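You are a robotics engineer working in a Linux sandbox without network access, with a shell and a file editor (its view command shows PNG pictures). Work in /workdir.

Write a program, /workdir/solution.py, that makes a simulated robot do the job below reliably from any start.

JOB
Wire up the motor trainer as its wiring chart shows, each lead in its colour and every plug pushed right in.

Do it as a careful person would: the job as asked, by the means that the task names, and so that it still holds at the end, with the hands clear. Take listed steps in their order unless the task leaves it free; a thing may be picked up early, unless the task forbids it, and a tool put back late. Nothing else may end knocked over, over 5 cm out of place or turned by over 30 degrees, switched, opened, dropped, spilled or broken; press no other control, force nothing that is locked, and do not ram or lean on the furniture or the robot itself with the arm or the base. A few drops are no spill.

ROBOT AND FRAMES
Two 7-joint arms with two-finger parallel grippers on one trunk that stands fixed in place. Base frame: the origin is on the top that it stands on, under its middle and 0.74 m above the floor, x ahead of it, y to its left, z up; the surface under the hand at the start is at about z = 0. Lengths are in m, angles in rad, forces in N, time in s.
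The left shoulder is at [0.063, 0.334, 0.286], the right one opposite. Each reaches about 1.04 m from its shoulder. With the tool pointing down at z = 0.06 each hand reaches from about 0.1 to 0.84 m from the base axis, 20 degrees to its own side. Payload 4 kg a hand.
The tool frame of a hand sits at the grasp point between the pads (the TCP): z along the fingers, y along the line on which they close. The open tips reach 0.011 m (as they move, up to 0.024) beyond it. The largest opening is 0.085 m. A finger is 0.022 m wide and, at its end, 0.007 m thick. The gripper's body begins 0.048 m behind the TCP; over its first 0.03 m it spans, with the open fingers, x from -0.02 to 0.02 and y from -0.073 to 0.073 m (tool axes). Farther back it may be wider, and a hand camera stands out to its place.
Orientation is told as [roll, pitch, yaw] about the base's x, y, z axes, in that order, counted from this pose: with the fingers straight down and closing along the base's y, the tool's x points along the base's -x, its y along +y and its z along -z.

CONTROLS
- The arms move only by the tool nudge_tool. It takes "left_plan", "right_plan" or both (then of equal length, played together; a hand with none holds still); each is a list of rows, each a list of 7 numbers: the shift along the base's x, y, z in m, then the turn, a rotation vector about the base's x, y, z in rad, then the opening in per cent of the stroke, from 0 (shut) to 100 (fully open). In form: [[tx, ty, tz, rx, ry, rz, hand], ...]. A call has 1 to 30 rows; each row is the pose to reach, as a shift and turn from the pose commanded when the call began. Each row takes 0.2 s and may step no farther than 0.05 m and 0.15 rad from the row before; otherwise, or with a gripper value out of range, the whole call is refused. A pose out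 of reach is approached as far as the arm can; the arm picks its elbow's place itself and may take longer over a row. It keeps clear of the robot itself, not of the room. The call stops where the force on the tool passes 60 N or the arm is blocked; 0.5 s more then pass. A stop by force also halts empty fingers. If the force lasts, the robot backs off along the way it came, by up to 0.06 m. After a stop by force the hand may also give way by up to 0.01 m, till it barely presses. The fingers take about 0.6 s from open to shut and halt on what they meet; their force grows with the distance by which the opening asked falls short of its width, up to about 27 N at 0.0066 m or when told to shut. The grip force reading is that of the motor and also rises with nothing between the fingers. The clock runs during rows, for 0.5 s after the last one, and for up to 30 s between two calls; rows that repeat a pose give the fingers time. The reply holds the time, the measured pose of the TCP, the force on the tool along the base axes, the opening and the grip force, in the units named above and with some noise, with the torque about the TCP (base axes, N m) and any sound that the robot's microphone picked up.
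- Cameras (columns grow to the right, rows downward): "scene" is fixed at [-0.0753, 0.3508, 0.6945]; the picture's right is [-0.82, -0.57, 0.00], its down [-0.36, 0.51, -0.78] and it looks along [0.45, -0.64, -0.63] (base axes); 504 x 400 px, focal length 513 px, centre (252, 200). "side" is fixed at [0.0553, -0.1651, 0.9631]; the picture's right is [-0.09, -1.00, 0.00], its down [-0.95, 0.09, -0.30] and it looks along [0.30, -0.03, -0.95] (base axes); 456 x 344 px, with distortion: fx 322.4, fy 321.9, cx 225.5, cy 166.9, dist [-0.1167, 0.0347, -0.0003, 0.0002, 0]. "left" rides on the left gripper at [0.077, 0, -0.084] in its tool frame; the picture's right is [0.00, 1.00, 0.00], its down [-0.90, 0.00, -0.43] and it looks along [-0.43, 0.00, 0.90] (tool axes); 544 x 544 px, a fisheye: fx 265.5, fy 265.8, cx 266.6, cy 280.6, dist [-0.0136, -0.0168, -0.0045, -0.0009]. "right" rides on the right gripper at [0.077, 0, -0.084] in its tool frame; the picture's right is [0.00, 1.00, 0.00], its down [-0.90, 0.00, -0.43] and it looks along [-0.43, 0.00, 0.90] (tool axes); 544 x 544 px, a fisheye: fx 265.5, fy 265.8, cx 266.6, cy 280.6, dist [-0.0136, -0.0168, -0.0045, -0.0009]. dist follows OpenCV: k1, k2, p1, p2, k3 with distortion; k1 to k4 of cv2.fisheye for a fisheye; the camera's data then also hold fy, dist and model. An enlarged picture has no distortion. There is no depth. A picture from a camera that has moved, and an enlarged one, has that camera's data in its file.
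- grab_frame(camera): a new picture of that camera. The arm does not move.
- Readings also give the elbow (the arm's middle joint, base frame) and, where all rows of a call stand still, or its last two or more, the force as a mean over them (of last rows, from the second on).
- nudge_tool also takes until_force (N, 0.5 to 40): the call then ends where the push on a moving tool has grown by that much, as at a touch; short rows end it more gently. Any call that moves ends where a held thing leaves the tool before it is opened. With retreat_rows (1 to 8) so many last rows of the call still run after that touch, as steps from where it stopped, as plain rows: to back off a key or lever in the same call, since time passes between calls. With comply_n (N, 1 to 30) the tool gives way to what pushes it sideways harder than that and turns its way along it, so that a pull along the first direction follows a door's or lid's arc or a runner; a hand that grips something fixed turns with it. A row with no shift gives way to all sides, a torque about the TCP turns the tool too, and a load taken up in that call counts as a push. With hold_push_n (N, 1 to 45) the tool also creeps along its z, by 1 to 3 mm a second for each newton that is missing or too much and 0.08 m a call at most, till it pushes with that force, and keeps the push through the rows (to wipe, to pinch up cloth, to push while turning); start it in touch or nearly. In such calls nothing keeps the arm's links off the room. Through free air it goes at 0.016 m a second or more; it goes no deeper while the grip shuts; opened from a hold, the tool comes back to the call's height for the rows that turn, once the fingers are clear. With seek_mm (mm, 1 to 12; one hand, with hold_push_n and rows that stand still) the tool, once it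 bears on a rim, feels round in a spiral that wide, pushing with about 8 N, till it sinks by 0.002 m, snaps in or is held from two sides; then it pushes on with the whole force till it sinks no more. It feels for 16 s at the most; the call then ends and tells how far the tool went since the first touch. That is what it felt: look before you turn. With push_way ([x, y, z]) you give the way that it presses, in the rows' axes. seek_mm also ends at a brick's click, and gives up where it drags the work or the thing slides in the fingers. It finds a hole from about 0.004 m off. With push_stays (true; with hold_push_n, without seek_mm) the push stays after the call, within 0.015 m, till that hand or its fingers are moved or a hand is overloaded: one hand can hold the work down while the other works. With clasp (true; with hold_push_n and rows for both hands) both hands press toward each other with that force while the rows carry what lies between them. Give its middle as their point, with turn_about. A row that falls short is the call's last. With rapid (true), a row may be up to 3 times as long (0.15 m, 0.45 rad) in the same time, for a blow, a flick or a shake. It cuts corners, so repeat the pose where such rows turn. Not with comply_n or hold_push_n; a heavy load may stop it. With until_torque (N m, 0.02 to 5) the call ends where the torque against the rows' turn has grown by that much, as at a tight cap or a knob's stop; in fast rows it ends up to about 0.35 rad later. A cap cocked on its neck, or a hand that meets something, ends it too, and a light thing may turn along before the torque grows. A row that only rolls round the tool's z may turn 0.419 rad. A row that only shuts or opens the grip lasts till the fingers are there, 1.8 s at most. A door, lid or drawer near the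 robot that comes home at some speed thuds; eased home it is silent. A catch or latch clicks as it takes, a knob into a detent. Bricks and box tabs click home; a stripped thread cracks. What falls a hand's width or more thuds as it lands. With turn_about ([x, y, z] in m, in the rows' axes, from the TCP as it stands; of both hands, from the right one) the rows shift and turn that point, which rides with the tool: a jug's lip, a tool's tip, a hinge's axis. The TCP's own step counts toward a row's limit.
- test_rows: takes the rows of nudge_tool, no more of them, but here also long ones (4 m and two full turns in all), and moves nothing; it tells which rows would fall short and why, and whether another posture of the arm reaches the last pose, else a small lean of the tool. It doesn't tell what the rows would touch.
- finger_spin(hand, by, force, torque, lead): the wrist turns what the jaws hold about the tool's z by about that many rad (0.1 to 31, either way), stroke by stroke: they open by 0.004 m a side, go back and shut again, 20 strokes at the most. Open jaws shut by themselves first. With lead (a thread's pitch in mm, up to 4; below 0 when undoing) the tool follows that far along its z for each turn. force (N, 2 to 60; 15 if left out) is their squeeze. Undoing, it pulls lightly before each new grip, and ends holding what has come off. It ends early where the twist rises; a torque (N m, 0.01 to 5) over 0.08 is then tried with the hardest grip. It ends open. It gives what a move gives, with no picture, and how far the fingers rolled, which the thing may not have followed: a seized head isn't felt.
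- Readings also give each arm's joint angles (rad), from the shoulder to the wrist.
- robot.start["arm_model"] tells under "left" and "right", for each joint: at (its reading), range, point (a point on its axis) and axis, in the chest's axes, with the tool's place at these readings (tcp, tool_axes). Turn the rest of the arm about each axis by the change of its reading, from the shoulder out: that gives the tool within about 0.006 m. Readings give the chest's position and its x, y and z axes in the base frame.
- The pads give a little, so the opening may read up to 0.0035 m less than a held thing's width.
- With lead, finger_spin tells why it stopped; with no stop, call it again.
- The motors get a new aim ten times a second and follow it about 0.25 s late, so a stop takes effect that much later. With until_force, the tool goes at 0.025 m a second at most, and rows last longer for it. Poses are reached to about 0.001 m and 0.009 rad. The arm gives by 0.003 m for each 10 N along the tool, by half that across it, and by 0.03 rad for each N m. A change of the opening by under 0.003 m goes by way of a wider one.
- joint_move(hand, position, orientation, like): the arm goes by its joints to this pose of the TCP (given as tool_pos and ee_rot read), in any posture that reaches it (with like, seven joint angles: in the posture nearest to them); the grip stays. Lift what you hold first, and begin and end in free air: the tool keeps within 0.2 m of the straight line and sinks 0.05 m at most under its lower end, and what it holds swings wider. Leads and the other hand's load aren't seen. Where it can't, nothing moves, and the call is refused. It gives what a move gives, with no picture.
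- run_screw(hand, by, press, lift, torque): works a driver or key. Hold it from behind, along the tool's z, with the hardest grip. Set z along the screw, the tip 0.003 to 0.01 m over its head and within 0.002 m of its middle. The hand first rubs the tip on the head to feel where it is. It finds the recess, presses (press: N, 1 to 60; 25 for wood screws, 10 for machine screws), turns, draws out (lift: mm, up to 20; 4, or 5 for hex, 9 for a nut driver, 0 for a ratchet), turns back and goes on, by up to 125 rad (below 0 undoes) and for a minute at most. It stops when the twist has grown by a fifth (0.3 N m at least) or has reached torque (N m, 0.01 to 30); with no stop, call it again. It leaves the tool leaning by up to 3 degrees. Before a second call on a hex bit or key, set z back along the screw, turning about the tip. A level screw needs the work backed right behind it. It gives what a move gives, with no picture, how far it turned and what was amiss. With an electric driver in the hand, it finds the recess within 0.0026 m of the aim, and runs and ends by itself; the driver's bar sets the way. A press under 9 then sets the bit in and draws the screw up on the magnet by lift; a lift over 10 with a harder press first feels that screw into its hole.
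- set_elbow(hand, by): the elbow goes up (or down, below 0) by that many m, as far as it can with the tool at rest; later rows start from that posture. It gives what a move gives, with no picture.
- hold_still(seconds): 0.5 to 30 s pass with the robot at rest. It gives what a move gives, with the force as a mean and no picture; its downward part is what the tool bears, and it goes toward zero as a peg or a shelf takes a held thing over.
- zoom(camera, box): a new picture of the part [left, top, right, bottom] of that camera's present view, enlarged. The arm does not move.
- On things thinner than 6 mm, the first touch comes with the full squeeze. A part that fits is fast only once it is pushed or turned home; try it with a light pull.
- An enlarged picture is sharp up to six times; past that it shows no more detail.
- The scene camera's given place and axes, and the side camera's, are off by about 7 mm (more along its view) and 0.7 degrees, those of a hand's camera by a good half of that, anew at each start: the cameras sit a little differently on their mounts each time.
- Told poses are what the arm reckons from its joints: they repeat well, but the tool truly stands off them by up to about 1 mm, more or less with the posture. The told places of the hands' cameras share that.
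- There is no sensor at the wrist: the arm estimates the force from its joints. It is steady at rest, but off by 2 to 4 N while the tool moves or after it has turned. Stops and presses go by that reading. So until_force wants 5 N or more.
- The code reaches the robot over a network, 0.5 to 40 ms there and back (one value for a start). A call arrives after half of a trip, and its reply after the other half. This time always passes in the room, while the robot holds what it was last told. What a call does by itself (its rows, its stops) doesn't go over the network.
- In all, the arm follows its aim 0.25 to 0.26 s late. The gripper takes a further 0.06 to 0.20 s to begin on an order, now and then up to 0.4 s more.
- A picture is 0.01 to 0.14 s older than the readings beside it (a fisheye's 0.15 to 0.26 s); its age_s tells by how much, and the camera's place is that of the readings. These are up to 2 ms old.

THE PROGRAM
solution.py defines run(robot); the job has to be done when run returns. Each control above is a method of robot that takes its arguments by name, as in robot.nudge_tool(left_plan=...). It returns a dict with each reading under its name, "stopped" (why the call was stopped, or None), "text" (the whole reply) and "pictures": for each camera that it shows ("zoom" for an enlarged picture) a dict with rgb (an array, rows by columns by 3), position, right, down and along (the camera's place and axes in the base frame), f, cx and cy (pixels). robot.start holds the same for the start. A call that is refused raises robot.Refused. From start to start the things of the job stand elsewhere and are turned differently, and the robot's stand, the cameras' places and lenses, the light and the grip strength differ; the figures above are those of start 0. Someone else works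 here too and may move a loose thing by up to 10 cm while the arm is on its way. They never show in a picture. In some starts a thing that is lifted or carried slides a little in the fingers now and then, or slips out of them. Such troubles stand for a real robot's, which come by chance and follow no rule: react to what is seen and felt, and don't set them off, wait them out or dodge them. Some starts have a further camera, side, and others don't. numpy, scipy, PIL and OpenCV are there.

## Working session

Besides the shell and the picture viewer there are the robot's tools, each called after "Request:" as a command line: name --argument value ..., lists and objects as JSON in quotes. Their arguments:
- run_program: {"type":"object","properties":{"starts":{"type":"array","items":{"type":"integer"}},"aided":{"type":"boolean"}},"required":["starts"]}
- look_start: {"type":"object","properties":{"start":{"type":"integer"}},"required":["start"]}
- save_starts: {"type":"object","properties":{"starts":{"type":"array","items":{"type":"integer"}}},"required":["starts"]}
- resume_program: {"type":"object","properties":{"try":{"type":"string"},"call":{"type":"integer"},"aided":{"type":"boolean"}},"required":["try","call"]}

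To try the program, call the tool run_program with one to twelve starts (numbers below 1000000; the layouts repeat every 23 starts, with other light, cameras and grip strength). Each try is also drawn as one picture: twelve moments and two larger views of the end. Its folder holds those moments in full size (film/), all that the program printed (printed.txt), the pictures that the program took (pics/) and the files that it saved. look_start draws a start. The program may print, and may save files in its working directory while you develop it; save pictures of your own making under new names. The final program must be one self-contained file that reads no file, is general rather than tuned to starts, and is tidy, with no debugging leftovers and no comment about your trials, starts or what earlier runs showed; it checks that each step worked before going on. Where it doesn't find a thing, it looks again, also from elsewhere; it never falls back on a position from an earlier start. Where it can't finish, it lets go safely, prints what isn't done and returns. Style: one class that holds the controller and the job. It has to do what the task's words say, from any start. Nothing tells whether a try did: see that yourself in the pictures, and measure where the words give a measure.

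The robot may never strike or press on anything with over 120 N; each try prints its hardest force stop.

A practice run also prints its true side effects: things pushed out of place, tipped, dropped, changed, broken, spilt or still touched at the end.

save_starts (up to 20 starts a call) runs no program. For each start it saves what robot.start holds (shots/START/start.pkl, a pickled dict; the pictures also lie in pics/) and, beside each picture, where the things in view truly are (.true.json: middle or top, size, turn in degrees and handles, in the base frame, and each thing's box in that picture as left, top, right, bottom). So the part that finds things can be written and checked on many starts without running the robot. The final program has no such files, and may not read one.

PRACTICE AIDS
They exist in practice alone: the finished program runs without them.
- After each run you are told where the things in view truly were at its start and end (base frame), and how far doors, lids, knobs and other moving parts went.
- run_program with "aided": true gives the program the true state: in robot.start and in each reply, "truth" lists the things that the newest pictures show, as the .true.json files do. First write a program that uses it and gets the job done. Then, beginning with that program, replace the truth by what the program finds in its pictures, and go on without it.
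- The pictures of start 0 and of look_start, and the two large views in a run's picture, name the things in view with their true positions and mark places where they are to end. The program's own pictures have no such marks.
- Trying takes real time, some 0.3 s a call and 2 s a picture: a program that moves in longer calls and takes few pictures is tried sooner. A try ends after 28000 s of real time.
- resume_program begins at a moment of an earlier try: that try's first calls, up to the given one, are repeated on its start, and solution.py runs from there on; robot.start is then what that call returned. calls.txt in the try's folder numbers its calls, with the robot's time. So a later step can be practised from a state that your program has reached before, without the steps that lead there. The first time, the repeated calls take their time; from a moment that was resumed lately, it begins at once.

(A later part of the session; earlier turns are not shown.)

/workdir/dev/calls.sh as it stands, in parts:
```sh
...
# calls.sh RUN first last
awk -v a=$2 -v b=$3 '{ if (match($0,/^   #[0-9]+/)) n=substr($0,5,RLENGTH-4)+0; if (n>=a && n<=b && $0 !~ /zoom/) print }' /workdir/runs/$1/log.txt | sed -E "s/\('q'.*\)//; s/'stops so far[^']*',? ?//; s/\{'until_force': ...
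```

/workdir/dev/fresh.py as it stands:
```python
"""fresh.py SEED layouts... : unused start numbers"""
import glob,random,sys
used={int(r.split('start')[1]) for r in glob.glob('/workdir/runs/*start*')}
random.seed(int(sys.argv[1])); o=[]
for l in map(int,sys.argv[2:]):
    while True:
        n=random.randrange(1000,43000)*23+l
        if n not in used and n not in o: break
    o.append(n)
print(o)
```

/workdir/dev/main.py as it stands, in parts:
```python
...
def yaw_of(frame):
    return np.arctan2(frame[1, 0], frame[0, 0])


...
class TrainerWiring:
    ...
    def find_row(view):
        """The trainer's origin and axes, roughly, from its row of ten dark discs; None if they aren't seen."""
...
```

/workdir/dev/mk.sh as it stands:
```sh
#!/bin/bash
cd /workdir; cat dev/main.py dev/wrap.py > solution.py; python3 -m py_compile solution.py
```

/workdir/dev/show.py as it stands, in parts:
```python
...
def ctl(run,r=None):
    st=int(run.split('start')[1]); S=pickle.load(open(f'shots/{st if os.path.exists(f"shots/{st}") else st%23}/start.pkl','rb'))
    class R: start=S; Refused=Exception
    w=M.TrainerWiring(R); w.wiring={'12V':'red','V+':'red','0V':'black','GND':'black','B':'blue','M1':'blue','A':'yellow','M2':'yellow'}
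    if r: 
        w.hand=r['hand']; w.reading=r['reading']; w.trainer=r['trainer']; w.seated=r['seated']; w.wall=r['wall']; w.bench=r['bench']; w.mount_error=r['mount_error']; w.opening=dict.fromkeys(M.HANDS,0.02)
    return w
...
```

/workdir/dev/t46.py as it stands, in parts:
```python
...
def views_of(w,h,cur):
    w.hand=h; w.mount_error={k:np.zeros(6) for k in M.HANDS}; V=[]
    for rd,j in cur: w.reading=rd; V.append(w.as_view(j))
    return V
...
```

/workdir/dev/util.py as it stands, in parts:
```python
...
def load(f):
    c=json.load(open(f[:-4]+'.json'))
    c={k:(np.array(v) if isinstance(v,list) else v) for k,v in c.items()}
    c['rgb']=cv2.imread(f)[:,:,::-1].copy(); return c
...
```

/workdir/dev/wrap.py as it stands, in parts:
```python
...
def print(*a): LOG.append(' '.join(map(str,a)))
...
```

```bash
cd /workdir; cat > dev/t48.py <<'E'
"""first look at the trainer, all recorded runs"""
from t46 import *
import time
D=[]; t0=time.time()
for run in sorted(glob.glob('runs/0[2-4]*/rec.pkl'))[::-1]:
    run=run[:-8]
    if int(run[5:8]) in (40,41,42,43) or time.time()-t0>500: continue
    try:
        rec,log=pickle.load(open(run+'/rec.pkl','rb')); last=None; grabs=[]
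        for n,name,kw,r in log[:12]:
            if 't' in r: last=r
            if name=='grab_frame': grabs.append((kw['camera'],last))
        h,rd=grabs[1]; assert h=='left' and abs(rd['left_tool_pos'][2]-0.26)<0.004
    except Exception: continue
    p=[p for p in sorted(glob.glob(run+'/pics/*_left.json')) if '000' not in p[-13:]][0]
    j=json.load(open(p)); j['rgb']=np.array(Image.open(p[:-4]+'png').convert('RGB'))
    w=ctl(run,rec[-1]); T=rec[-1]['trainer']['left']; row=w.find_row(views_of(w,'left',[(rd,j)])[0])
    d=np.r_[(row[0]-T[0])[:2]*1000,M.yaw_of(row[1])] if row else np.full(3,np.nan); D.append(d)
    if not np.abs(d[:2]).max()<16: print(run,d)
D=np.array(D); print(len(D),np.nanmax(np.abs(D),0),np.nanstd(D,0))
E
python3 dev/t48.py; cp dev/main.py dev/main_045.py; bash dev/mk.sh
```

```text
129 [10.18795253 11.38522503  0.03      ] [3.48514714 3.1894382  0.00645136]
```

Request:
run_program --starts '[37176,378153,286246,546677,662736,531706,976090,635944,303021,286348,566282,573284]'

```text
start 37176: the program ran to its end; ended at 410 s after 248 calls; force stops 0; side effects: none; picture: runs/045_start37176/film.png
truly, at the start (base frame, m): black lead middle [0.197, 0.179, 0.003]; black plug middle [0.293, 0.152, 0.006], turned -121.0 degrees; black plug middle [0.265, 0.105, 0.006], turned -121.0 degrees; red lead middle [0.169, -0.015, 0.003]; red plug middle [0.269, -0.018, 0.006], turned -107.0 degrees; red plug middle [0.253, -0.07, 0.006], turned -107.0 degrees; blue lead middle [0.164, -0.114, 0.003]; blue plug middle [0.265, -0.122, 0.006], turned -110.0 degrees; blue plug middle [0.246, -0.173, 0.006], turned -110.0 degrees; yellow lead middle [0.199, -0.344, 0.003]; yellow plug middle [0.274, -0.277, 0.006], turned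 -64.0 degrees; yellow plug middle [0.298, -0.326, 0.006], turned -64.0 degrees; wiring chart middle [0.54, -0.096, 0.133], turned -90.0 degrees; training arm turntable middle [0.275, 0.284, 0.079], turned to 40.0 degrees (shut -60.0, open 60.0); blue upper arm middle [0.248, 0.317, 0.131], turned to 43.0 degrees (shut 30.0, open 120.0)
truly, at the end (base frame, m): black lead middle [0.238, -0.02, 0.021]; black plug middle [0.332, 0.025, 0.036], turned -90.0 degrees; black plug middle [0.332, -0.065, 0.036], turned -90.0 degrees; red lead middle [0.238, 0.015, 0.019]; red plug middle [0.332, 0.06, 0.036], turned -90.0 degrees; red plug middle [0.332, -0.03, 0.036], turned -90.0 degrees; blue lead middle [0.237, -0.168, 0.02]; blue plug middle [0.332, -0.14, 0.036], turned -90.0 degrees; blue plug middle [0.332, -0.195, 0.036], turned -90.0 degrees; yellow lead middle [0.24, -0.167, 0.023]; yellow plug middle [0.332, -0.105, 0.036], turned -90.0 degrees; yellow plug middle [0.332, -0.23, 0.036], turned -90.0 degrees
truly, parts that move: training arm turntable turns from -60 (shut) to 60 (open) degrees: 40 at the start, 40 to 40 on the way, 40 at the end; blue upper arm turns from 30 (shut) to 120 (open) degrees: 43 at the start, 43 to 43 on the way, 43 at the end; green forearm turns from -105 (shut) to 20 (open) degrees: -96 at the start, -96 to -96 on the way, -96 at the end
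all eight plugs are in | seeks 0 pops 0 refused 0 leant 0

start 378153: the program ran to its end; ended at 415 s after 255 calls; force stops 0; side effects: none; picture: runs/045_start378153/film.png
truly, at the start (base frame, m): black lead middle [0.233, 0.003, 0.003]; black plug middle [0.334, -0.005, 0.006], turned -110.0 degrees; black plug middle [0.315, -0.055, 0.006], turned -110.0 degrees; red lead middle [0.189, -0.178, 0.003]; red plug middle [0.267, -0.115, 0.006], turned -66.0 degrees; red plug middle [0.288, -0.164, 0.006], turned -66.0 degrees; blue lead middle [0.251, -0.28, 0.003]; blue plug middle [0.344, -0.242, 0.006], turned -83.0 degrees; blue plug middle [0.351, -0.295, 0.006], turned -83.0 degrees; yellow lead middle [0.222, -0.404, 0.003]; yellow plug middle [0.304, -0.347, 0.006], turned -71.0 degrees; yellow plug middle [0.322, -0.398, 0.006], turned -71.0 degrees; wiring chart middle [0.594, -0.199, 0.133], turned -92.0 degrees; blue upper arm middle [0.298, 0.218, 0.131], turned to 43.0 degrees (shut 30.0, open 120.0); training arm turntable middle [0.325, 0.184, 0.079], turned to 40.0 degrees (shut -60.0, open 60.0); green forearm middle [0.267, 0.254, 0.163], turned to -96.0 degrees (shut -105.0, open 20.0)
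truly, at the end (base frame, m): black lead middle [0.288, -0.12, 0.021]; black plug middle [0.382, -0.075, 0.036], turned -90.0 degrees; black plug middle [0.382, -0.165, 0.036], turned -90.0 degrees; red lead middle [0.288, -0.086, 0.018]; red plug middle [0.382, -0.04, 0.036], turned -89.0 degrees; red plug middle [0.382, -0.13, 0.036], turned -90.0 degrees; blue lead middle [0.287, -0.267, 0.02]; blue plug middle [0.382, -0.24, 0.036], turned -90.0 degrees; blue plug middle [0.382, -0.295, 0.036], turned -90.0 degrees; yellow lead middle [0.29, -0.267, 0.023]; yellow plug middle [0.382, -0.205, 0.036], turned -90.0 degrees; yellow plug middle [0.382, -0.33, 0.036], turned -90.0 degrees
truly, parts that move: blue upper arm turns from 30 (shut) to 120 (open) degrees: 43 at the start, 43 to 43 on the way, 43 at the end; training arm turntable turns from -60 (shut) to 60 (open) degrees: 40 at the start, 40 to 40 on the way, 40 at the end; green forearm turns from -105 (shut) to 20 (open) degrees: -96 at the start, -96 to -96 on the way, -96 at the end; orange claw turns from -80 (shut) to 80 (open) degrees: 45 at the start, 45 to 45 on the way, 45 at the end
all eight plugs are in | seeks 0 pops 0 refused 0 leant 0

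start 286246: the program ran to its end; ended at 413 s after 256 calls; force stops 0; side effects: none; picture: runs/045_start286246/film.png
truly, at the start (base frame, m): black lead middle [0.194, 0.117, 0.003]; black plug middle [0.29, 0.144, 0.006], turned -90.0 degrees; black plug middle [0.29, 0.09, 0.006], turned -90.0 degrees; red lead middle [0.187, -0.004, 0.003]; red plug middle [0.282, -0.036, 0.006], turned -124.0 degrees; red plug middle [0.252, -0.081, 0.006], turned -124.0 degrees; blue lead middle [0.155, -0.16, 0.003]; blue plug middle [0.254, -0.14, 0.006], turned -94.0 degrees; blue plug middle [0.25, -0.193, 0.006], turned -94.0 degrees; yellow lead middle [0.177, -0.35, 0.003]; yellow plug middle [0.248, -0.278, 0.006], turned -60.0 degrees; yellow plug middle [0.275, -0.325, 0.006], turned -60.0 degrees; wiring chart middle [0.547, -0.095, 0.133], turned -90.0 degrees
truly, at the end (base frame, m): black lead middle [0.238, -0.02, 0.021]; black plug middle [0.332, 0.025, 0.036], turned -91.0 degrees; black plug middle [0.332, -0.065, 0.036], turned -90.0 degrees; red lead middle [0.238, 0.015, 0.02]; red plug middle [0.332, 0.06, 0.036], turned -90.0 degrees; red plug middle [0.332, -0.03, 0.036], turned -90.0 degrees; blue lead middle [0.237, -0.167, 0.02]; blue plug middle [0.332, -0.14, 0.036], turned -90.0 degrees; blue plug middle [0.332, -0.195, 0.036], turned -90.0 degrees; yellow lead middle [0.24, -0.167, 0.023]; yellow plug middle [0.332, -0.105, 0.036], turned -90.0 degrees; yellow plug middle [0.332, -0.23, 0.036], turned -90.0 degrees
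truly, parts that move: training arm turntable turns from -60 (shut) to 60 (open) degrees: 40 at the start, 40 to 40 on the way, 40 at the end; blue upper arm turns from 30 (shut) to 120 (open) degrees: 43 at the start, 43 to 43 on the way, 43 at the end; green forearm turns from -105 (shut) to 20 (open) degrees: -96 at the start, -96 to -96 on the way, -96 at the end; orange claw turns from -80 (shut) to 80 (open) degrees: 45 at the start, 45 to 45 on the way, 45 at the end
all eight plugs are in | seeks 0 pops 0 refused 0 leant 0

start 546677: the program ran to its end; ended at 404 s after 255 calls; force stops 0; side effects: none; picture: runs/045_start546677/film.png
truly, at the start (base frame, m): black lead middle [0.188, 0.119, 0.003]; black plug middle [0.288, 0.129, 0.006], turned -100.0 degrees; black plug middle [0.279, 0.076, 0.006], turned -100.0 degrees; red lead middle [0.25, 0.041, 0.003]; red plug middle [0.349, 0.065, 0.006], turned -95.0 degrees; red plug middle [0.344, 0.011, 0.006], turned -95.0 degrees; blue lead middle [0.204, -0.106, 0.003]; blue plug middle [0.304, -0.098, 0.006], turned -101.0 degrees; blue plug middle [0.294, -0.151, 0.006], turned -101.0 degrees; yellow lead middle [0.209, -0.227, 0.003]; yellow plug middle [0.308, -0.21, 0.006], turned -96.0 degrees; yellow plug middle [0.302, -0.264, 0.006], turned -96.0 degrees; wiring chart middle [0.599, -0.086, 0.133], turned -89.0 degrees; blue upper arm middle [0.298, 0.317, 0.131], turned to 43.0 degrees (shut 30.0, open 120.0); training arm turntable middle [0.325, 0.284, 0.079], turned to 40.0 degrees (shut -60.0, open 60.0); green forearm middle [0.267, 0.354, 0.163], turned to -96.0 degrees (shut -105.0, open 20.0)
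truly, at the end (base frame, m): black lead middle [0.288, -0.02, 0.022]; black plug middle [0.382, 0.025, 0.036], turned -90.0 degrees; black plug middle [0.382, -0.065, 0.036], turned -90.0 degrees; red lead middle [0.288, 0.01, 0.02]; red plug middle [0.382, 0.06, 0.036], turned -90.0 degrees; red plug middle [0.382, -0.03, 0.036], turned -90.0 degrees; blue lead middle [0.287, -0.167, 0.02]; blue plug middle [0.382, -0.14, 0.036], turned -90.0 degrees; blue plug middle [0.382, -0.195, 0.036], turned -90.0 degrees; yellow lead middle [0.291, -0.167, 0.02]; yellow plug middle [0.382, -0.105, 0.036], turned -90.0 degrees; yellow plug middle [0.382, -0.23, 0.036], turned -90.0 degrees
truly, parts that move: blue upper arm turns from 30 (shut) to 120 (open) degrees: 43 at the start, 43 to 43 on the way, 43 at the end; training arm turntable turns from -60 (shut) to 60 (open) degrees: 40 at the start, 40 to 40 on the way, 40 at the end; green forearm turns from -105 (shut) to 20 (open) degrees: -96 at the start, -96 to -96 on the way, -96 at the end; orange claw turns from -80 (shut) to 80 (open) degrees: 45 at the start, 45 to 45 on the way, 45 at the end
all eight plugs are in | seeks 0 pops 0 refused 0 leant 0

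start 662736: the program ran to its end; ended at 407 s after 250 calls; force stops 0; side effects: none; picture: runs/045_start662736/film.png
truly, at the start (base frame, m): black lead middle [0.165, 0.044, 0.003]; black plug middle [0.26, 0.076, 0.006], turned -87.0 degrees; black plug middle [0.263, 0.022, 0.006], turned -87.0 degrees; red lead middle [0.199, -0.077, 0.003]; red plug middle [0.292, -0.038, 0.006], turned -83.0 degrees; red plug middle [0.299, -0.091, 0.006], turned -83.0 degrees; blue lead middle [0.236, -0.165, 0.003]; blue plug middle [0.33, -0.13, 0.006], turned -85.0 degrees; blue plug middle [0.335, -0.184, 0.006], turned -85.0 degrees; yellow lead middle [0.22, -0.333, 0.003]; yellow plug middle [0.298, -0.27, 0.006], turned -67.0 degrees; yellow plug middle [0.319, -0.32, 0.006], turned -67.0 degrees; wiring chart middle [0.589, -0.099, 0.133], turned -90.0 degrees; training arm turntable middle [0.325, 0.284, 0.079], turned to 40.0 degrees (shut -60.0, open 60.0); blue upper arm middle [0.298, 0.317, 0.131], turned to 43.0 degrees (shut 30.0, open 120.0)
truly, at the end (base frame, m): black lead middle [0.289, -0.011, 0.02]; black plug middle [0.382, 0.025, 0.036], turned -90.0 degrees; black plug middle [0.382, -0.065, 0.036], turned -90.0 degrees; red lead middle [0.29, 0.002, 0.02]; red plug middle [0.382, 0.06, 0.036], turned -90.0 degrees; red plug middle [0.382, -0.03, 0.036], turned -90.0 degrees; blue lead middle [0.287, -0.168, 0.02]; blue plug middle [0.382, -0.14, 0.036], turned -90.0 degrees; blue plug middle [0.382, -0.195, 0.036], turned -90.0 degrees; yellow lead middle [0.29, -0.167, 0.023]; yellow plug middle [0.382, -0.105, 0.036], turned -90.0 degrees; yellow plug middle [0.382, -0.23, 0.036], turned -90.0 degrees
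truly, parts that move: training arm turntable turns from -60 (shut) to 60 (open) degrees: 40 at the start, 40 to 40 on the way, 40 at the end; blue upper arm turns from 30 (shut) to 120 (open) degrees: 43 at the start, 43 to 43 on the way, 43 at the end; green forearm turns from -105 (shut) to 20 (open) degrees: -96 at the start, -96 to -96 on the way, -96 at the end
all eight plugs are in | seeks 0 pops 0 refused 0 leant 0

start 531706: the program ran to its end; ended at 401 s after 248 calls; force stops 0; side effects: none; picture: runs/045_start531706/film.png
truly, at the start (base frame, m): black lead middle [0.202, 0.107, 0.003]; black plug middle [0.303, 0.111, 0.006], turned -104.0 degrees; black plug middle [0.29, 0.058, 0.006], turned -104.0 degrees; red lead middle [0.193, -0.017, 0.003]; red plug middle [0.288, 0.016, 0.006], turned -87.0 degrees; red plug middle [0.291, -0.038, 0.006], turned -87.0 degrees; blue lead middle [0.194, -0.104, 0.003]; blue plug middle [0.294, -0.108, 0.006], turned -108.0 degrees; blue plug middle [0.278, -0.159, 0.006], turned -108.0 degrees; yellow lead middle [0.186, -0.283, 0.003]; yellow plug middle [0.267, -0.223, 0.006], turned -69.0 degrees; yellow plug middle [0.286, -0.273, 0.006], turned -69.0 degrees; wiring chart middle [0.604, -0.107, 0.133], turned -90.0 degrees; training arm turntable middle [0.325, 0.284, 0.079], turned to 40.0 degrees (shut -60.0, open 60.0); blue upper arm middle [0.298, 0.318, 0.131], turned to 43.0 degrees (shut 30.0, open 120.0); green forearm middle [0.267, 0.354, 0.163], turned to -96.0 degrees (shut -105.0, open 20.0)
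truly, at the end (base frame, m): black lead middle [0.288, -0.02, 0.021]; black plug middle [0.382, 0.025, 0.036], turned -90.0 degrees; black plug middle [0.382, -0.065, 0.036], turned -90.0 degrees; red lead middle [0.288, 0.015, 0.019]; red plug middle [0.382, 0.06, 0.036], turned -90.0 degrees; red plug middle [0.382, -0.03, 0.036], turned -90.0 degrees; blue lead middle [0.287, -0.168, 0.021]; blue plug middle [0.382, -0.14, 0.036], turned -90.0 degrees; blue plug middle [0.382, -0.195, 0.036], turned -90.0 degrees; yellow lead middle [0.291, -0.167, 0.019]; yellow plug middle [0.382, -0.105, 0.036], turned -90.0 degrees; yellow plug middle [0.382, -0.23, 0.036], turned -90.0 degrees
truly, parts that move: training arm turntable turns from -60 (shut) to 60 (open) degrees: 40 at the start, 40 to 40 on the way, 40 at the end; blue upper arm turns from 30 (shut) to 120 (open) degrees: 43 at the start, 43 to 43 on the way, 43 at the end; green forearm turns from -105 (shut) to 20 (open) degrees: -96 at the start, -96 to -96 on the way, -96 at the end; orange claw turns from -80 (shut) to 80 (open) degrees: 45 at the start, 45 to 45 on the way, 45 at the end
all eight plugs are in | seeks 0 pops 0 refused 0 leant 0

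start 976090: the program ran to its end; ended at 459 s after 291 calls; force stops 0; side effects: none; picture: runs/045_start976090/film.png
truly, at the start (base frame, m): black lead middle [0.211, 0.149, 0.003]; black plug middle [0.312, 0.138, 0.006], turned -112.0 degrees; black plug middle [0.292, 0.088, 0.006], turned -112.0 degrees; red lead middle [0.186, -0.008, 0.003]; red plug middle [0.284, 0.016, 0.006], turned -91.0 degrees; red plug middle [0.283, -0.038, 0.006], turned -91.0 degrees; blue lead middle [0.259, -0.102, 0.003]; blue plug middle [0.355, -0.133, 0.006], turned -123.0 degrees; blue plug middle [0.325, -0.178, 0.006], turned -123.0 degrees; yellow lead middle [0.134, -0.156, 0.003]; yellow plug middle [0.235, -0.157, 0.006], turned -106.0 degrees; yellow plug middle [0.22, -0.209, 0.006], turned -106.0 degrees; wiring chart middle [0.597, -0.095, 0.133], turned -90.0 degrees; training arm turntable middle [0.325, 0.284, 0.079], turned to 40.0 degrees (shut -60.0, open 60.0); blue upper arm middle [0.298, 0.317, 0.131], turned to 43.0 degrees (shut 30.0, open 120.0); green forearm middle [0.267, 0.354, 0.163], turned to -96.0 degrees (shut -105.0, open 20.0)
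truly, at the end (base frame, m): black lead middle [0.288, -0.02, 0.021]; black plug middle [0.382, 0.025, 0.036], turned -90.0 degrees; black plug middle [0.382, -0.065, 0.036], turned -90.0 degrees; red lead middle [0.288, 0.015, 0.02]; red plug middle [0.382, 0.06, 0.036], turned -90.0 degrees; red plug middle [0.382, -0.03, 0.036], turned -90.0 degrees; blue lead middle [0.287, -0.17, 0.019]; blue plug middle [0.382, -0.14, 0.036], turned -90.0 degrees; blue plug middle [0.382, -0.195, 0.036], turned -90.0 degrees; yellow lead middle [0.291, -0.169, 0.02]; yellow plug middle [0.382, -0.105, 0.036], turned -90.0 degrees; yellow plug middle [0.382, -0.23, 0.036], turned -90.0 degrees
truly, parts that move: training arm turntable turns from -60 (shut) to 60 (open) degrees: 40 at the start, 40 to 40 on the way, 40 at the end; blue upper arm turns from 30 (shut) to 120 (open) degrees: 43 at the start, 43 to 43 on the way, 43 at the end; green forearm turns from -105 (shut) to 20 (open) degrees: -96 at the start, -96 to -96 on the way, -96 at the end; orange claw turns from -80 (shut) to 80 (open) degrees: 45 at the start, 45 to 45 on the way, 45 at the end
setback: the fingers don't hold the yellow plug alone
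all eight plugs are in | seeks 1 pops 0 refused 0 leant 0

start 635944: the program ran to its end; ended at 429 s after 253 calls; force stops 0; side effects: none; picture: runs/045_start635944/film.png
truly, at the start (base frame, m): black lead middle [0.242, 0.067, 0.003]; black plug middle [0.341, 0.084, 0.006], turned -96.0 degrees; black plug middle [0.335, 0.03, 0.006], turned -96.0 degrees; red lead middle [0.252, -0.063, 0.004]; red plug middle [0.344, -0.021, 0.006], turned -76.0 degrees; red plug middle [0.351, -0.074, 0.006], turned -82.0 degrees; blue lead middle [0.245, -0.128, 0.003]; blue plug middle [0.345, -0.121, 0.006], turned -101.0 degrees; blue plug middle [0.334, -0.174, 0.006], turned -101.0 degrees; yellow lead middle [0.292, -0.264, 0.003]; yellow plug middle [0.389, -0.293, 0.006], turned -122.0 degrees; yellow plug middle [0.36, -0.339, 0.006], turned -122.0 degrees; wiring chart middle [0.647, -0.095, 0.133], turned -90.0 degrees; training arm turntable middle [0.375, 0.284, 0.079], turned to 40.0 degrees (shut -60.0, open 60.0); blue upper arm middle [0.348, 0.318, 0.131], turned to 43.0 degrees (shut 30.0, open 120.0); green forearm middle [0.317, 0.354, 0.163], turned to -96.0 degrees (shut -105.0, open 20.0)
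truly, at the end (base frame, m): black lead middle [0.339, -0.01, 0.021]; black plug middle [0.432, 0.025, 0.036], turned -90.0 degrees; black plug middle [0.432, -0.065, 0.036], turned -90.0 degrees; red lead middle [0.34, 0.003, 0.02]; red plug middle [0.432, 0.06, 0.036], turned -90.0 degrees; red plug middle [0.432, -0.03, 0.036], turned -90.0 degrees; blue lead middle [0.337, -0.168, 0.019]; blue plug middle [0.432, -0.14, 0.036], turned -90.0 degrees; blue plug middle [0.432, -0.195, 0.036], turned -90.0 degrees; yellow lead middle [0.34, -0.167, 0.022]; yellow plug middle [0.432, -0.105, 0.036], turned -90.0 degrees; yellow plug middle [0.432, -0.23, 0.036], turned -90.0 degrees
truly, parts that move: training arm turntable turns from -60 (shut) to 60 (open) degrees: 40 at the start, 40 to 40 on the way, 40 at the end; blue upper arm turns from 30 (shut) to 120 (open) degrees: 43 at the start, 43 to 43 on the way, 43 at the end; green forearm turns from -105 (shut) to 20 (open) degrees: -96 at the start, -96 to -96 on the way, -96 at the end
all eight plugs are in | seeks 0 pops 0 refused 0 leant 0

start 303021: the program ran to its end; ended at 440 s after 276 calls; force stops 0; side effects: none; picture: runs/045_start303021/film.png
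truly, at the start (base frame, m): black lead middle [0.233, 0.043, 0.003]; black plug middle [0.334, 0.048, 0.006], turned -103.0 degrees; black plug middle [0.322, -0.005, 0.006], turned -103.0 degrees; red lead middle [0.238, -0.042, 0.003]; red plug middle [0.337, -0.058, 0.006], turned -115.0 degrees; red plug middle [0.314, -0.107, 0.006], turned -115.0 degrees; blue lead middle [0.245, -0.17, 0.003]; blue plug middle [0.345, -0.169, 0.006], turned -105.0 degrees; blue plug middle [0.331, -0.221, 0.006], turned -105.0 degrees; yellow lead middle [0.235, -0.243, 0.003]; yellow plug middle [0.332, -0.268, 0.006], turned -120.0 degrees; yellow plug middle [0.305, -0.315, 0.006], turned -120.0 degrees; wiring chart middle [0.647, -0.142, 0.133], turned -89.0 degrees; training arm turntable middle [0.375, 0.234, 0.079], turned to 40.0 degrees (shut -60.0, open 60.0); blue upper arm middle [0.348, 0.267, 0.131], turned to 43.0 degrees (shut 30.0, open 120.0); green forearm middle [0.317, 0.304, 0.163], turned to -96.0 degrees (shut -105.0, open 20.0)
truly, at the end (base frame, m): black lead middle [0.339, -0.06, 0.021]; black plug middle [0.432, -0.025, 0.036], turned -90.0 degrees; black plug middle [0.432, -0.115, 0.036], turned -90.0 degrees; red lead middle [0.34, -0.047, 0.02]; red plug middle [0.432, 0.01, 0.036], turned -90.0 degrees; red plug middle [0.432, -0.08, 0.036], turned -90.0 degrees; blue lead middle [0.337, -0.217, 0.02]; blue plug middle [0.432, -0.19, 0.036], turned -90.0 degrees; blue plug middle [0.432, -0.245, 0.036], turned -90.0 degrees; yellow lead middle [0.34, -0.217, 0.022]; yellow plug middle [0.432, -0.155, 0.036], turned -90.0 degrees; yellow plug middle [0.432, -0.28, 0.036], turned -90.0 degrees
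truly, parts that move: training arm turntable turns from -60 (shut) to 60 (open) degrees: 40 at the start, 40 to 40 on the way, 40 at the end; blue upper arm turns from 30 (shut) to 120 (open) degrees: 43 at the start, 43 to 43 on the way, 43 at the end; green forearm turns from -105 (shut) to 20 (open) degrees: -96 at the start, -96 to -96 on the way, -96 at the end; orange claw turns from -80 (shut) to 80 (open) degrees: 45 at the start, 45 to 45 on the way, 45 at the end
all eight plugs are in | seeks 1 pops 0 refused 0 leant 0

start 286348: the program ran to its end; ended at 414 s after 248 calls; force stops 0; side effects: none; picture: runs/045_start286348/film.png
truly, at the start (base frame, m): black lead middle [0.247, 0.063, 0.003]; black plug middle [0.34, 0.101, 0.006], turned -83.0 degrees; black plug middle [0.346, 0.048, 0.006], turned -83.0 degrees; red lead middle [0.182, -0.095, 0.003]; red plug middle [0.281, -0.073, 0.006], turned -93.0 degrees; red plug middle [0.278, -0.127, 0.006], turned -93.0 degrees; blue lead middle [0.203, -0.189, 0.003]; blue plug middle [0.301, -0.169, 0.006], turned -94.0 degrees; blue plug middle [0.297, -0.222, 0.006], turned -94.0 degrees; yellow lead middle [0.214, -0.344, 0.003]; yellow plug middle [0.304, -0.3, 0.006], turned -79.0 degrees; yellow plug middle [0.314, -0.353, 0.006], turned -79.0 degrees; wiring chart middle [0.598, -0.121, 0.133], turned -88.0 degrees; training arm turntable middle [0.325, 0.234, 0.079], turned to 40.0 degrees (shut -60.0, open 60.0); blue upper arm middle [0.298, 0.267, 0.131], turned to 43.0 degrees (shut 30.0, open 120.0)
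truly, at the end (base frame, m): black lead middle [0.288, -0.07, 0.021]; black plug middle [0.382, -0.025, 0.036], turned -90.0 degrees; black plug middle [0.382, -0.115, 0.036], turned -90.0 degrees; red lead middle [0.288, -0.035, 0.02]; red plug middle [0.382, 0.01, 0.036], turned -90.0 degrees; red plug middle [0.382, -0.08, 0.036], turned -90.0 degrees; blue lead middle [0.287, -0.218, 0.021]; blue plug middle [0.382, -0.19, 0.036], turned -90.0 degrees; blue plug middle [0.382, -0.245, 0.036], turned -90.0 degrees; yellow lead middle [0.291, -0.217, 0.02]; yellow plug middle [0.382, -0.155, 0.036], turned -90.0 degrees; yellow plug middle [0.382, -0.28, 0.036], turned -90.0 degrees
truly, parts that move: training arm turntable turns from -60 (shut) to 60 (open) degrees: 40 at the start, 40 to 40 on the way, 40 at the end; blue upper arm turns from 30 (shut) to 120 (open) degrees: 43 at the start, 43 to 43 on the way, 43 at the end; green forearm turns from -105 (shut) to 20 (open) degrees: -96 at the start, -96 to -96 on the way, -96 at the end
all eight plugs are in | seeks 0 pops 0 refused 0 leant 0

start 566282: the program ran to its end; ended at 405 s after 261 calls; force stops 0; side effects: none; picture: runs/045_start566282/film.png
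truly, at the start (base frame, m): black lead middle [0.162, 0.055, 0.003]; black plug middle [0.261, 0.072, 0.006], turned -96.0 degrees; black plug middle [0.256, 0.018, 0.006], turned -96.0 degrees; red lead middle [0.19, -0.033, 0.003]; red plug middle [0.289, -0.017, 0.006], turned -96.0 degrees; red plug middle [0.284, -0.07, 0.006], turned -96.0 degrees; blue lead middle [0.118, -0.117, 0.003]; blue plug middle [0.214, -0.088, 0.006], turned -88.0 degrees; blue plug middle [0.215, -0.142, 0.006], turned -88.0 degrees; yellow lead middle [0.178, -0.175, 0.003]; yellow plug middle [0.282, -0.189, 0.006], turned -126.0 degrees; yellow plug middle [0.25, -0.233, 0.006], turned -126.0 degrees; wiring chart middle [0.55, -0.075, 0.133], turned -89.0 degrees
truly, at the end (base frame, m): black lead middle [0.239, -0.011, 0.02]; black plug middle [0.332, 0.025, 0.036], turned -90.0 degrees; black plug middle [0.332, -0.065, 0.036], turned -90.0 degrees; red lead middle [0.24, 0.003, 0.019]; red plug middle [0.332, 0.06, 0.036], turned -90.0 degrees; red plug middle [0.332, -0.03, 0.036], turned -90.0 degrees; blue lead middle [0.237, -0.167, 0.021]; blue plug middle [0.332, -0.14, 0.036], turned -90.0 degrees; blue plug middle [0.332, -0.195, 0.036], turned -90.0 degrees; yellow lead middle [0.243, -0.179, 0.019]; yellow plug middle [0.332, -0.105, 0.036], turned -90.0 degrees; yellow plug middle [0.332, -0.23, 0.036], turned -90.0 degrees
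truly, parts that move: training arm turntable turns from -60 (shut) to 60 (open) degrees: 40 at the start, 40 to 40 on the way, 40 at the end; blue upper arm turns from 30 (shut) to 120 (open) degrees: 43 at the start, 43 to 43 on the way, 43 at the end; green forearm turns from -105 (shut) to 20 (open) degrees: -96 at the start, -96 to -96 on the way, -96 at the end; orange claw turns from -80 (shut) to 80 (open) degrees: 45 at the start, 45 to 45 on the way, 45 at the end
all eight plugs are in | seeks 0 pops 0 refused 0 leant 0

start 573284: the program ran to its end; ended at 407 s after 252 calls; force stops 0; side effects: none; picture: runs/045_start573284/film.png
truly, at the start (base frame, m): black lead middle [0.152, 0.036, 0.004]; black plug middle [0.249, 0.062, 0.006], turned -89.0 degrees; black plug middle [0.25, 0.008, 0.006], turned -91.0 degrees; red lead middle [0.225, 0.016, 0.003]; red plug middle [0.324, 0.029, 0.006], turned -98.0 degrees; red plug middle [0.317, -0.025, 0.006], turned -98.0 degrees; blue lead middle [0.229, -0.071, 0.003]; blue plug middle [0.329, -0.061, 0.006], turned -100.0 degrees; blue plug middle [0.32, -0.114, 0.006], turned -100.0 degrees; yellow lead middle [0.231, -0.196, 0.003]; yellow plug middle [0.329, -0.221, 0.006], turned -120.0 degrees; yellow plug middle [0.302, -0.268, 0.006], turned -120.0 degrees; wiring chart middle [0.597, -0.095, 0.133], turned -90.0 degrees; blue upper arm middle [0.298, 0.317, 0.131], turned to 43.0 degrees (shut 30.0, open 120.0); training arm turntable middle [0.325, 0.284, 0.079], turned to 40.0 degrees (shut -60.0, open 60.0); green forearm middle [0.267, 0.354, 0.163], turned to -96.0 degrees (shut -105.0, open 20.0)
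truly, at the end (base frame, m): black lead middle [0.289, -0.009, 0.021]; black plug middle [0.382, 0.025, 0.036], turned -90.0 degrees; black plug middle [0.382, -0.065, 0.036], turned -90.0 degrees; red lead middle [0.289, 0.007, 0.02]; red plug middle [0.382, 0.06, 0.036], turned -90.0 degrees; red plug middle [0.382, -0.03, 0.036], turned -90.0 degrees; blue lead middle [0.287, -0.168, 0.021]; blue plug middle [0.382, -0.14, 0.036], turned -90.0 degrees; blue plug middle [0.382, -0.195, 0.036], turned -90.0 degrees; yellow lead middle [0.291, -0.167, 0.019]; yellow plug middle [0.382, -0.105, 0.036], turned -90.0 degrees; yellow plug middle [0.382, -0.23, 0.036], turned -90.0 degrees
truly, parts that move: blue upper arm turns from 30 (shut) to 120 (open) degrees: 43 at the start, 43 to 43 on the way, 43 at the end; training arm turntable turns from -60 (shut) to 60 (open) degrees: 40 at the start, 40 to 40 on the way, 40 at the end; green forearm turns from -105 (shut) to 20 (open) degrees: -96 at the start, -96 to -96 on the way, -96 at the end; orange claw turns from -80 (shut) to 80 (open) degrees: 45 at the start, 45 to 45 on the way, 45 at the end
all eight plugs are in | seeks 0 pops 0 refused 0 leant 0
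```

```bash
cd /workdir; for s in 976090 303021; do echo == $s; grep -B12 -A4 "seek_mm" runs/045_start$s/log.txt | grep -v "zoom\|joint" | sed -E "s/\('q'.*\)//; s/ nudge//; s/\{'until_force': ([0-9]+)\}/u\1/" | cut -c1-125; done; python3 dev/brief.py 045_start976090 0 10 | cut -c1-115
```

```text
== 976090
   #217 l t=342.1 [0.2509, -0.2049, 0.0286] [0.0, 0.0, 1.482] F [0.4, 0.3, 4.9] w 0.012   
  exit [-4.0, -8.0]
   #218 l t=351.4 [0.3492, -0.1037, 0.0582] [-0.003, 0.0, 0.004] F [-1.3, -1.7, -1.7] w 0.012 u18  
   #219 l t=352.5 [0.3492, -0.1039, 0.0585] [-0.003, 0.0, 0.004] F [-0.4, -1.3, -1.7] w 0.012   
  held yellow score 0.75 
   #221 l t=354.2 [0.3369, -0.1052, 0.0585] [-0.005, 0.087, -0.014] F [0.1, -1.3, -2.5] w 0.012   
  held yellow score 0.89 
  lineup hole [-0.0, 0.5, 0.4] grip [-4.4, 0.0, 22.6] -> [-18.6, 1.1, 21.1] turn [-0.0, -7.3, -1.0]
   #223 l t=355.3 [0.3459, -0.1044, 0.0597] [-0.002, 0.127, -0.014] F [-1.0, 0.2, -2.8] w 0.012   
   #224 l t=357.5 [0.3534, -0.1043, 0.0586] [0.005, 0.138, -0.019] F [-1.1, -2.9, -0.6] w 0.012 u16  ["stopped in row 8 (left
   #225 l t=364.3 [0.3682, -0.104, 0.0578] [0.007, 0.19, -0.011] F [-2.0, -2.8, -0.7] w 0.012 {'seek_mm': 4}  ['the left tool
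   #226 l t=365.6 [0.3687, -0.1042, 0.0583] [0.014, 0.209, -0.014] F [-17.1, 1.1, 5.6] w 0.012   
  depth 1.8
   #227 l t=366.9 [0.3682, -0.1042, 0.0577] [0.009, 0.19, -0.011] F [-1.5, -2.0, 1.4] w 0.012   
   #228 l t=368.1 [0.3694, -0.1038, 0.0575] [0.002, 0.185, -0.012] F [2.0, -1.5, 1.2] w 0.0199   
== 303021
   #170 l t=279.5 [0.346, 0.0484, 0.072] [0.002, 0.002, 0.843] F [0.3, 0.1, 0.2] w 0.0196   
   #171 l t=281.8 [0.3458, 0.0484, 0.027] [0.002, 0.002, 0.843] F [0.0, -1.1, 0.8] w 0.0196 u6  
   #172 l t=283.3 [0.3458, 0.0484, 0.0272] [0.002, 0.002, 0.843] F [-0.6, -0.9, 1.2] w 0.0128   
  exit [0.0, 0.0]
   #173 l t=290.4 [0.4017, -0.0262, 0.052] [-0.002, 0.065, 0.0] F [-0.6, 0.5, -0.7] w 0.0128 u18  
   #174 l t=291.6 [0.4018, -0.0261, 0.0524] [-0.002, 0.065, 0.0] F [0.1, 1.0, -0.7] w 0.0128   
  held black score 0.68 
  lineup hole [0.0, 0.7, -0.2] grip [-3.6, -0.0, 16.6] -> [-3.0, 0.6, 20.3] turn [0.1, 2.6, -1.1]
   #176 l t=292.9 [0.4088, -0.0264, 0.0564] [0.0, 0.019, -0.023] F [-0.7, 1.3, 0.5] w 0.0128   
   #177 l t=294.8 [0.4131, -0.0264, 0.0565] [0.007, 0.026, -0.028] F [-1.7, 0.4, -0.7] w 0.0128 u16  ["stopped in row 7 (left
   #178 l t=298.3 [0.4266, -0.0252, 0.0578] [0.006, 0.035, -0.021] F [-1.3, -0.6, -1.5] w 0.0128 {'seek_mm': 4}  ['the left t
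   #179 l t=299.6 [0.4271, -0.0253, 0.0581] [0.012, 0.052, -0.024] F [-17.3, 2.0, 4.1] w 0.0128   
  depth 14.0
   #180 l t=300.9 [0.4268, -0.0253, 0.0577] [0.007, 0.039, -0.021] F [-1.9, -1.2, -0.5] w 0.0128   
   #181 l t=302.2 [0.4281, -0.0251, 0.0578] [0.007, 0.039, -0.021] F [0.5, -1.3, -0.9] w 0.0204   
#47 red(-113,59) y0>V+ @53 z8 s0.99 l p-4 l0.0  L[0,0] X[0,0] ok
#71 red(-83,143) y38>12V @77 z9 s0.89 l p-4 l0.0  L[0,0] X[0,0] ok
#95 yel(-178,-112) y-15>M2 @101 z7 s1.00 l p-4 l0.0  L[0,0] X[0,0] ok
#119 blu(-68,-84) y-37>M1 @125 z9 s1.00 l p-4 l0.0  L[0,0] X[0,0] ok
#143 blu(-32,-34) y-15>B @149 z7 s0.92 l p-4 l0.0  L[0,0] X[0,0] ok
#167 yel(-142,-61) y75>A @173 z9 s1.00 l p-4 l0.0  L[44,0] !don't hold the yellow plug
#200 yel(-143,-106) y83>A @206 z8 s0.86 l p-4 l0.0  L[2,-5] X[-4,-8] ok
#234 bla(-103,186) y-15>GND @240 z7 s0.89 l p-4 l0.0  L[0,0] X[0,0] ok
#258 bla(-76,227) y53>0V @264 z11 s0.84 l p-4 l0.0  L[0,0] X[0,0] ok
```

```bash
cd /workdir; for r in 022 023 025 026 027 032 035 039 044 045; do echo -n "$r: $(cat runs/${r}_*/log.txt 2>/dev/null | grep -c seek_mm)/$(cat runs/${r}_*/log.txt 2>/dev/null | grep -c snapped)  "; done; echo; python3 -m pyflakes dev/main.py 2>&1 | head; awk 'length>120' dev/main.py; grep -n "open(\|pickle\|truth\|start [0-9]\|trial" dev/main.py; cp dev/main.py solution.py; python3 -m py_compile solution.py; python3 dev/fresh.py 91 0 2 3 4 7 18 20 5 12 6 1 16
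```

```text
022: 0/96  023: 0/96  025: 1/96  026: 1/64  027: 1/95  032: 0/97  035: 0/47  039: 0/63  044: 0/96  045: 2/96  
python3.13: No module named pyflakes
[148879, 913240, 282811, 266206, 629310, 714835, 686409, 724574, 713472, 408210, 390288, 306215]
```

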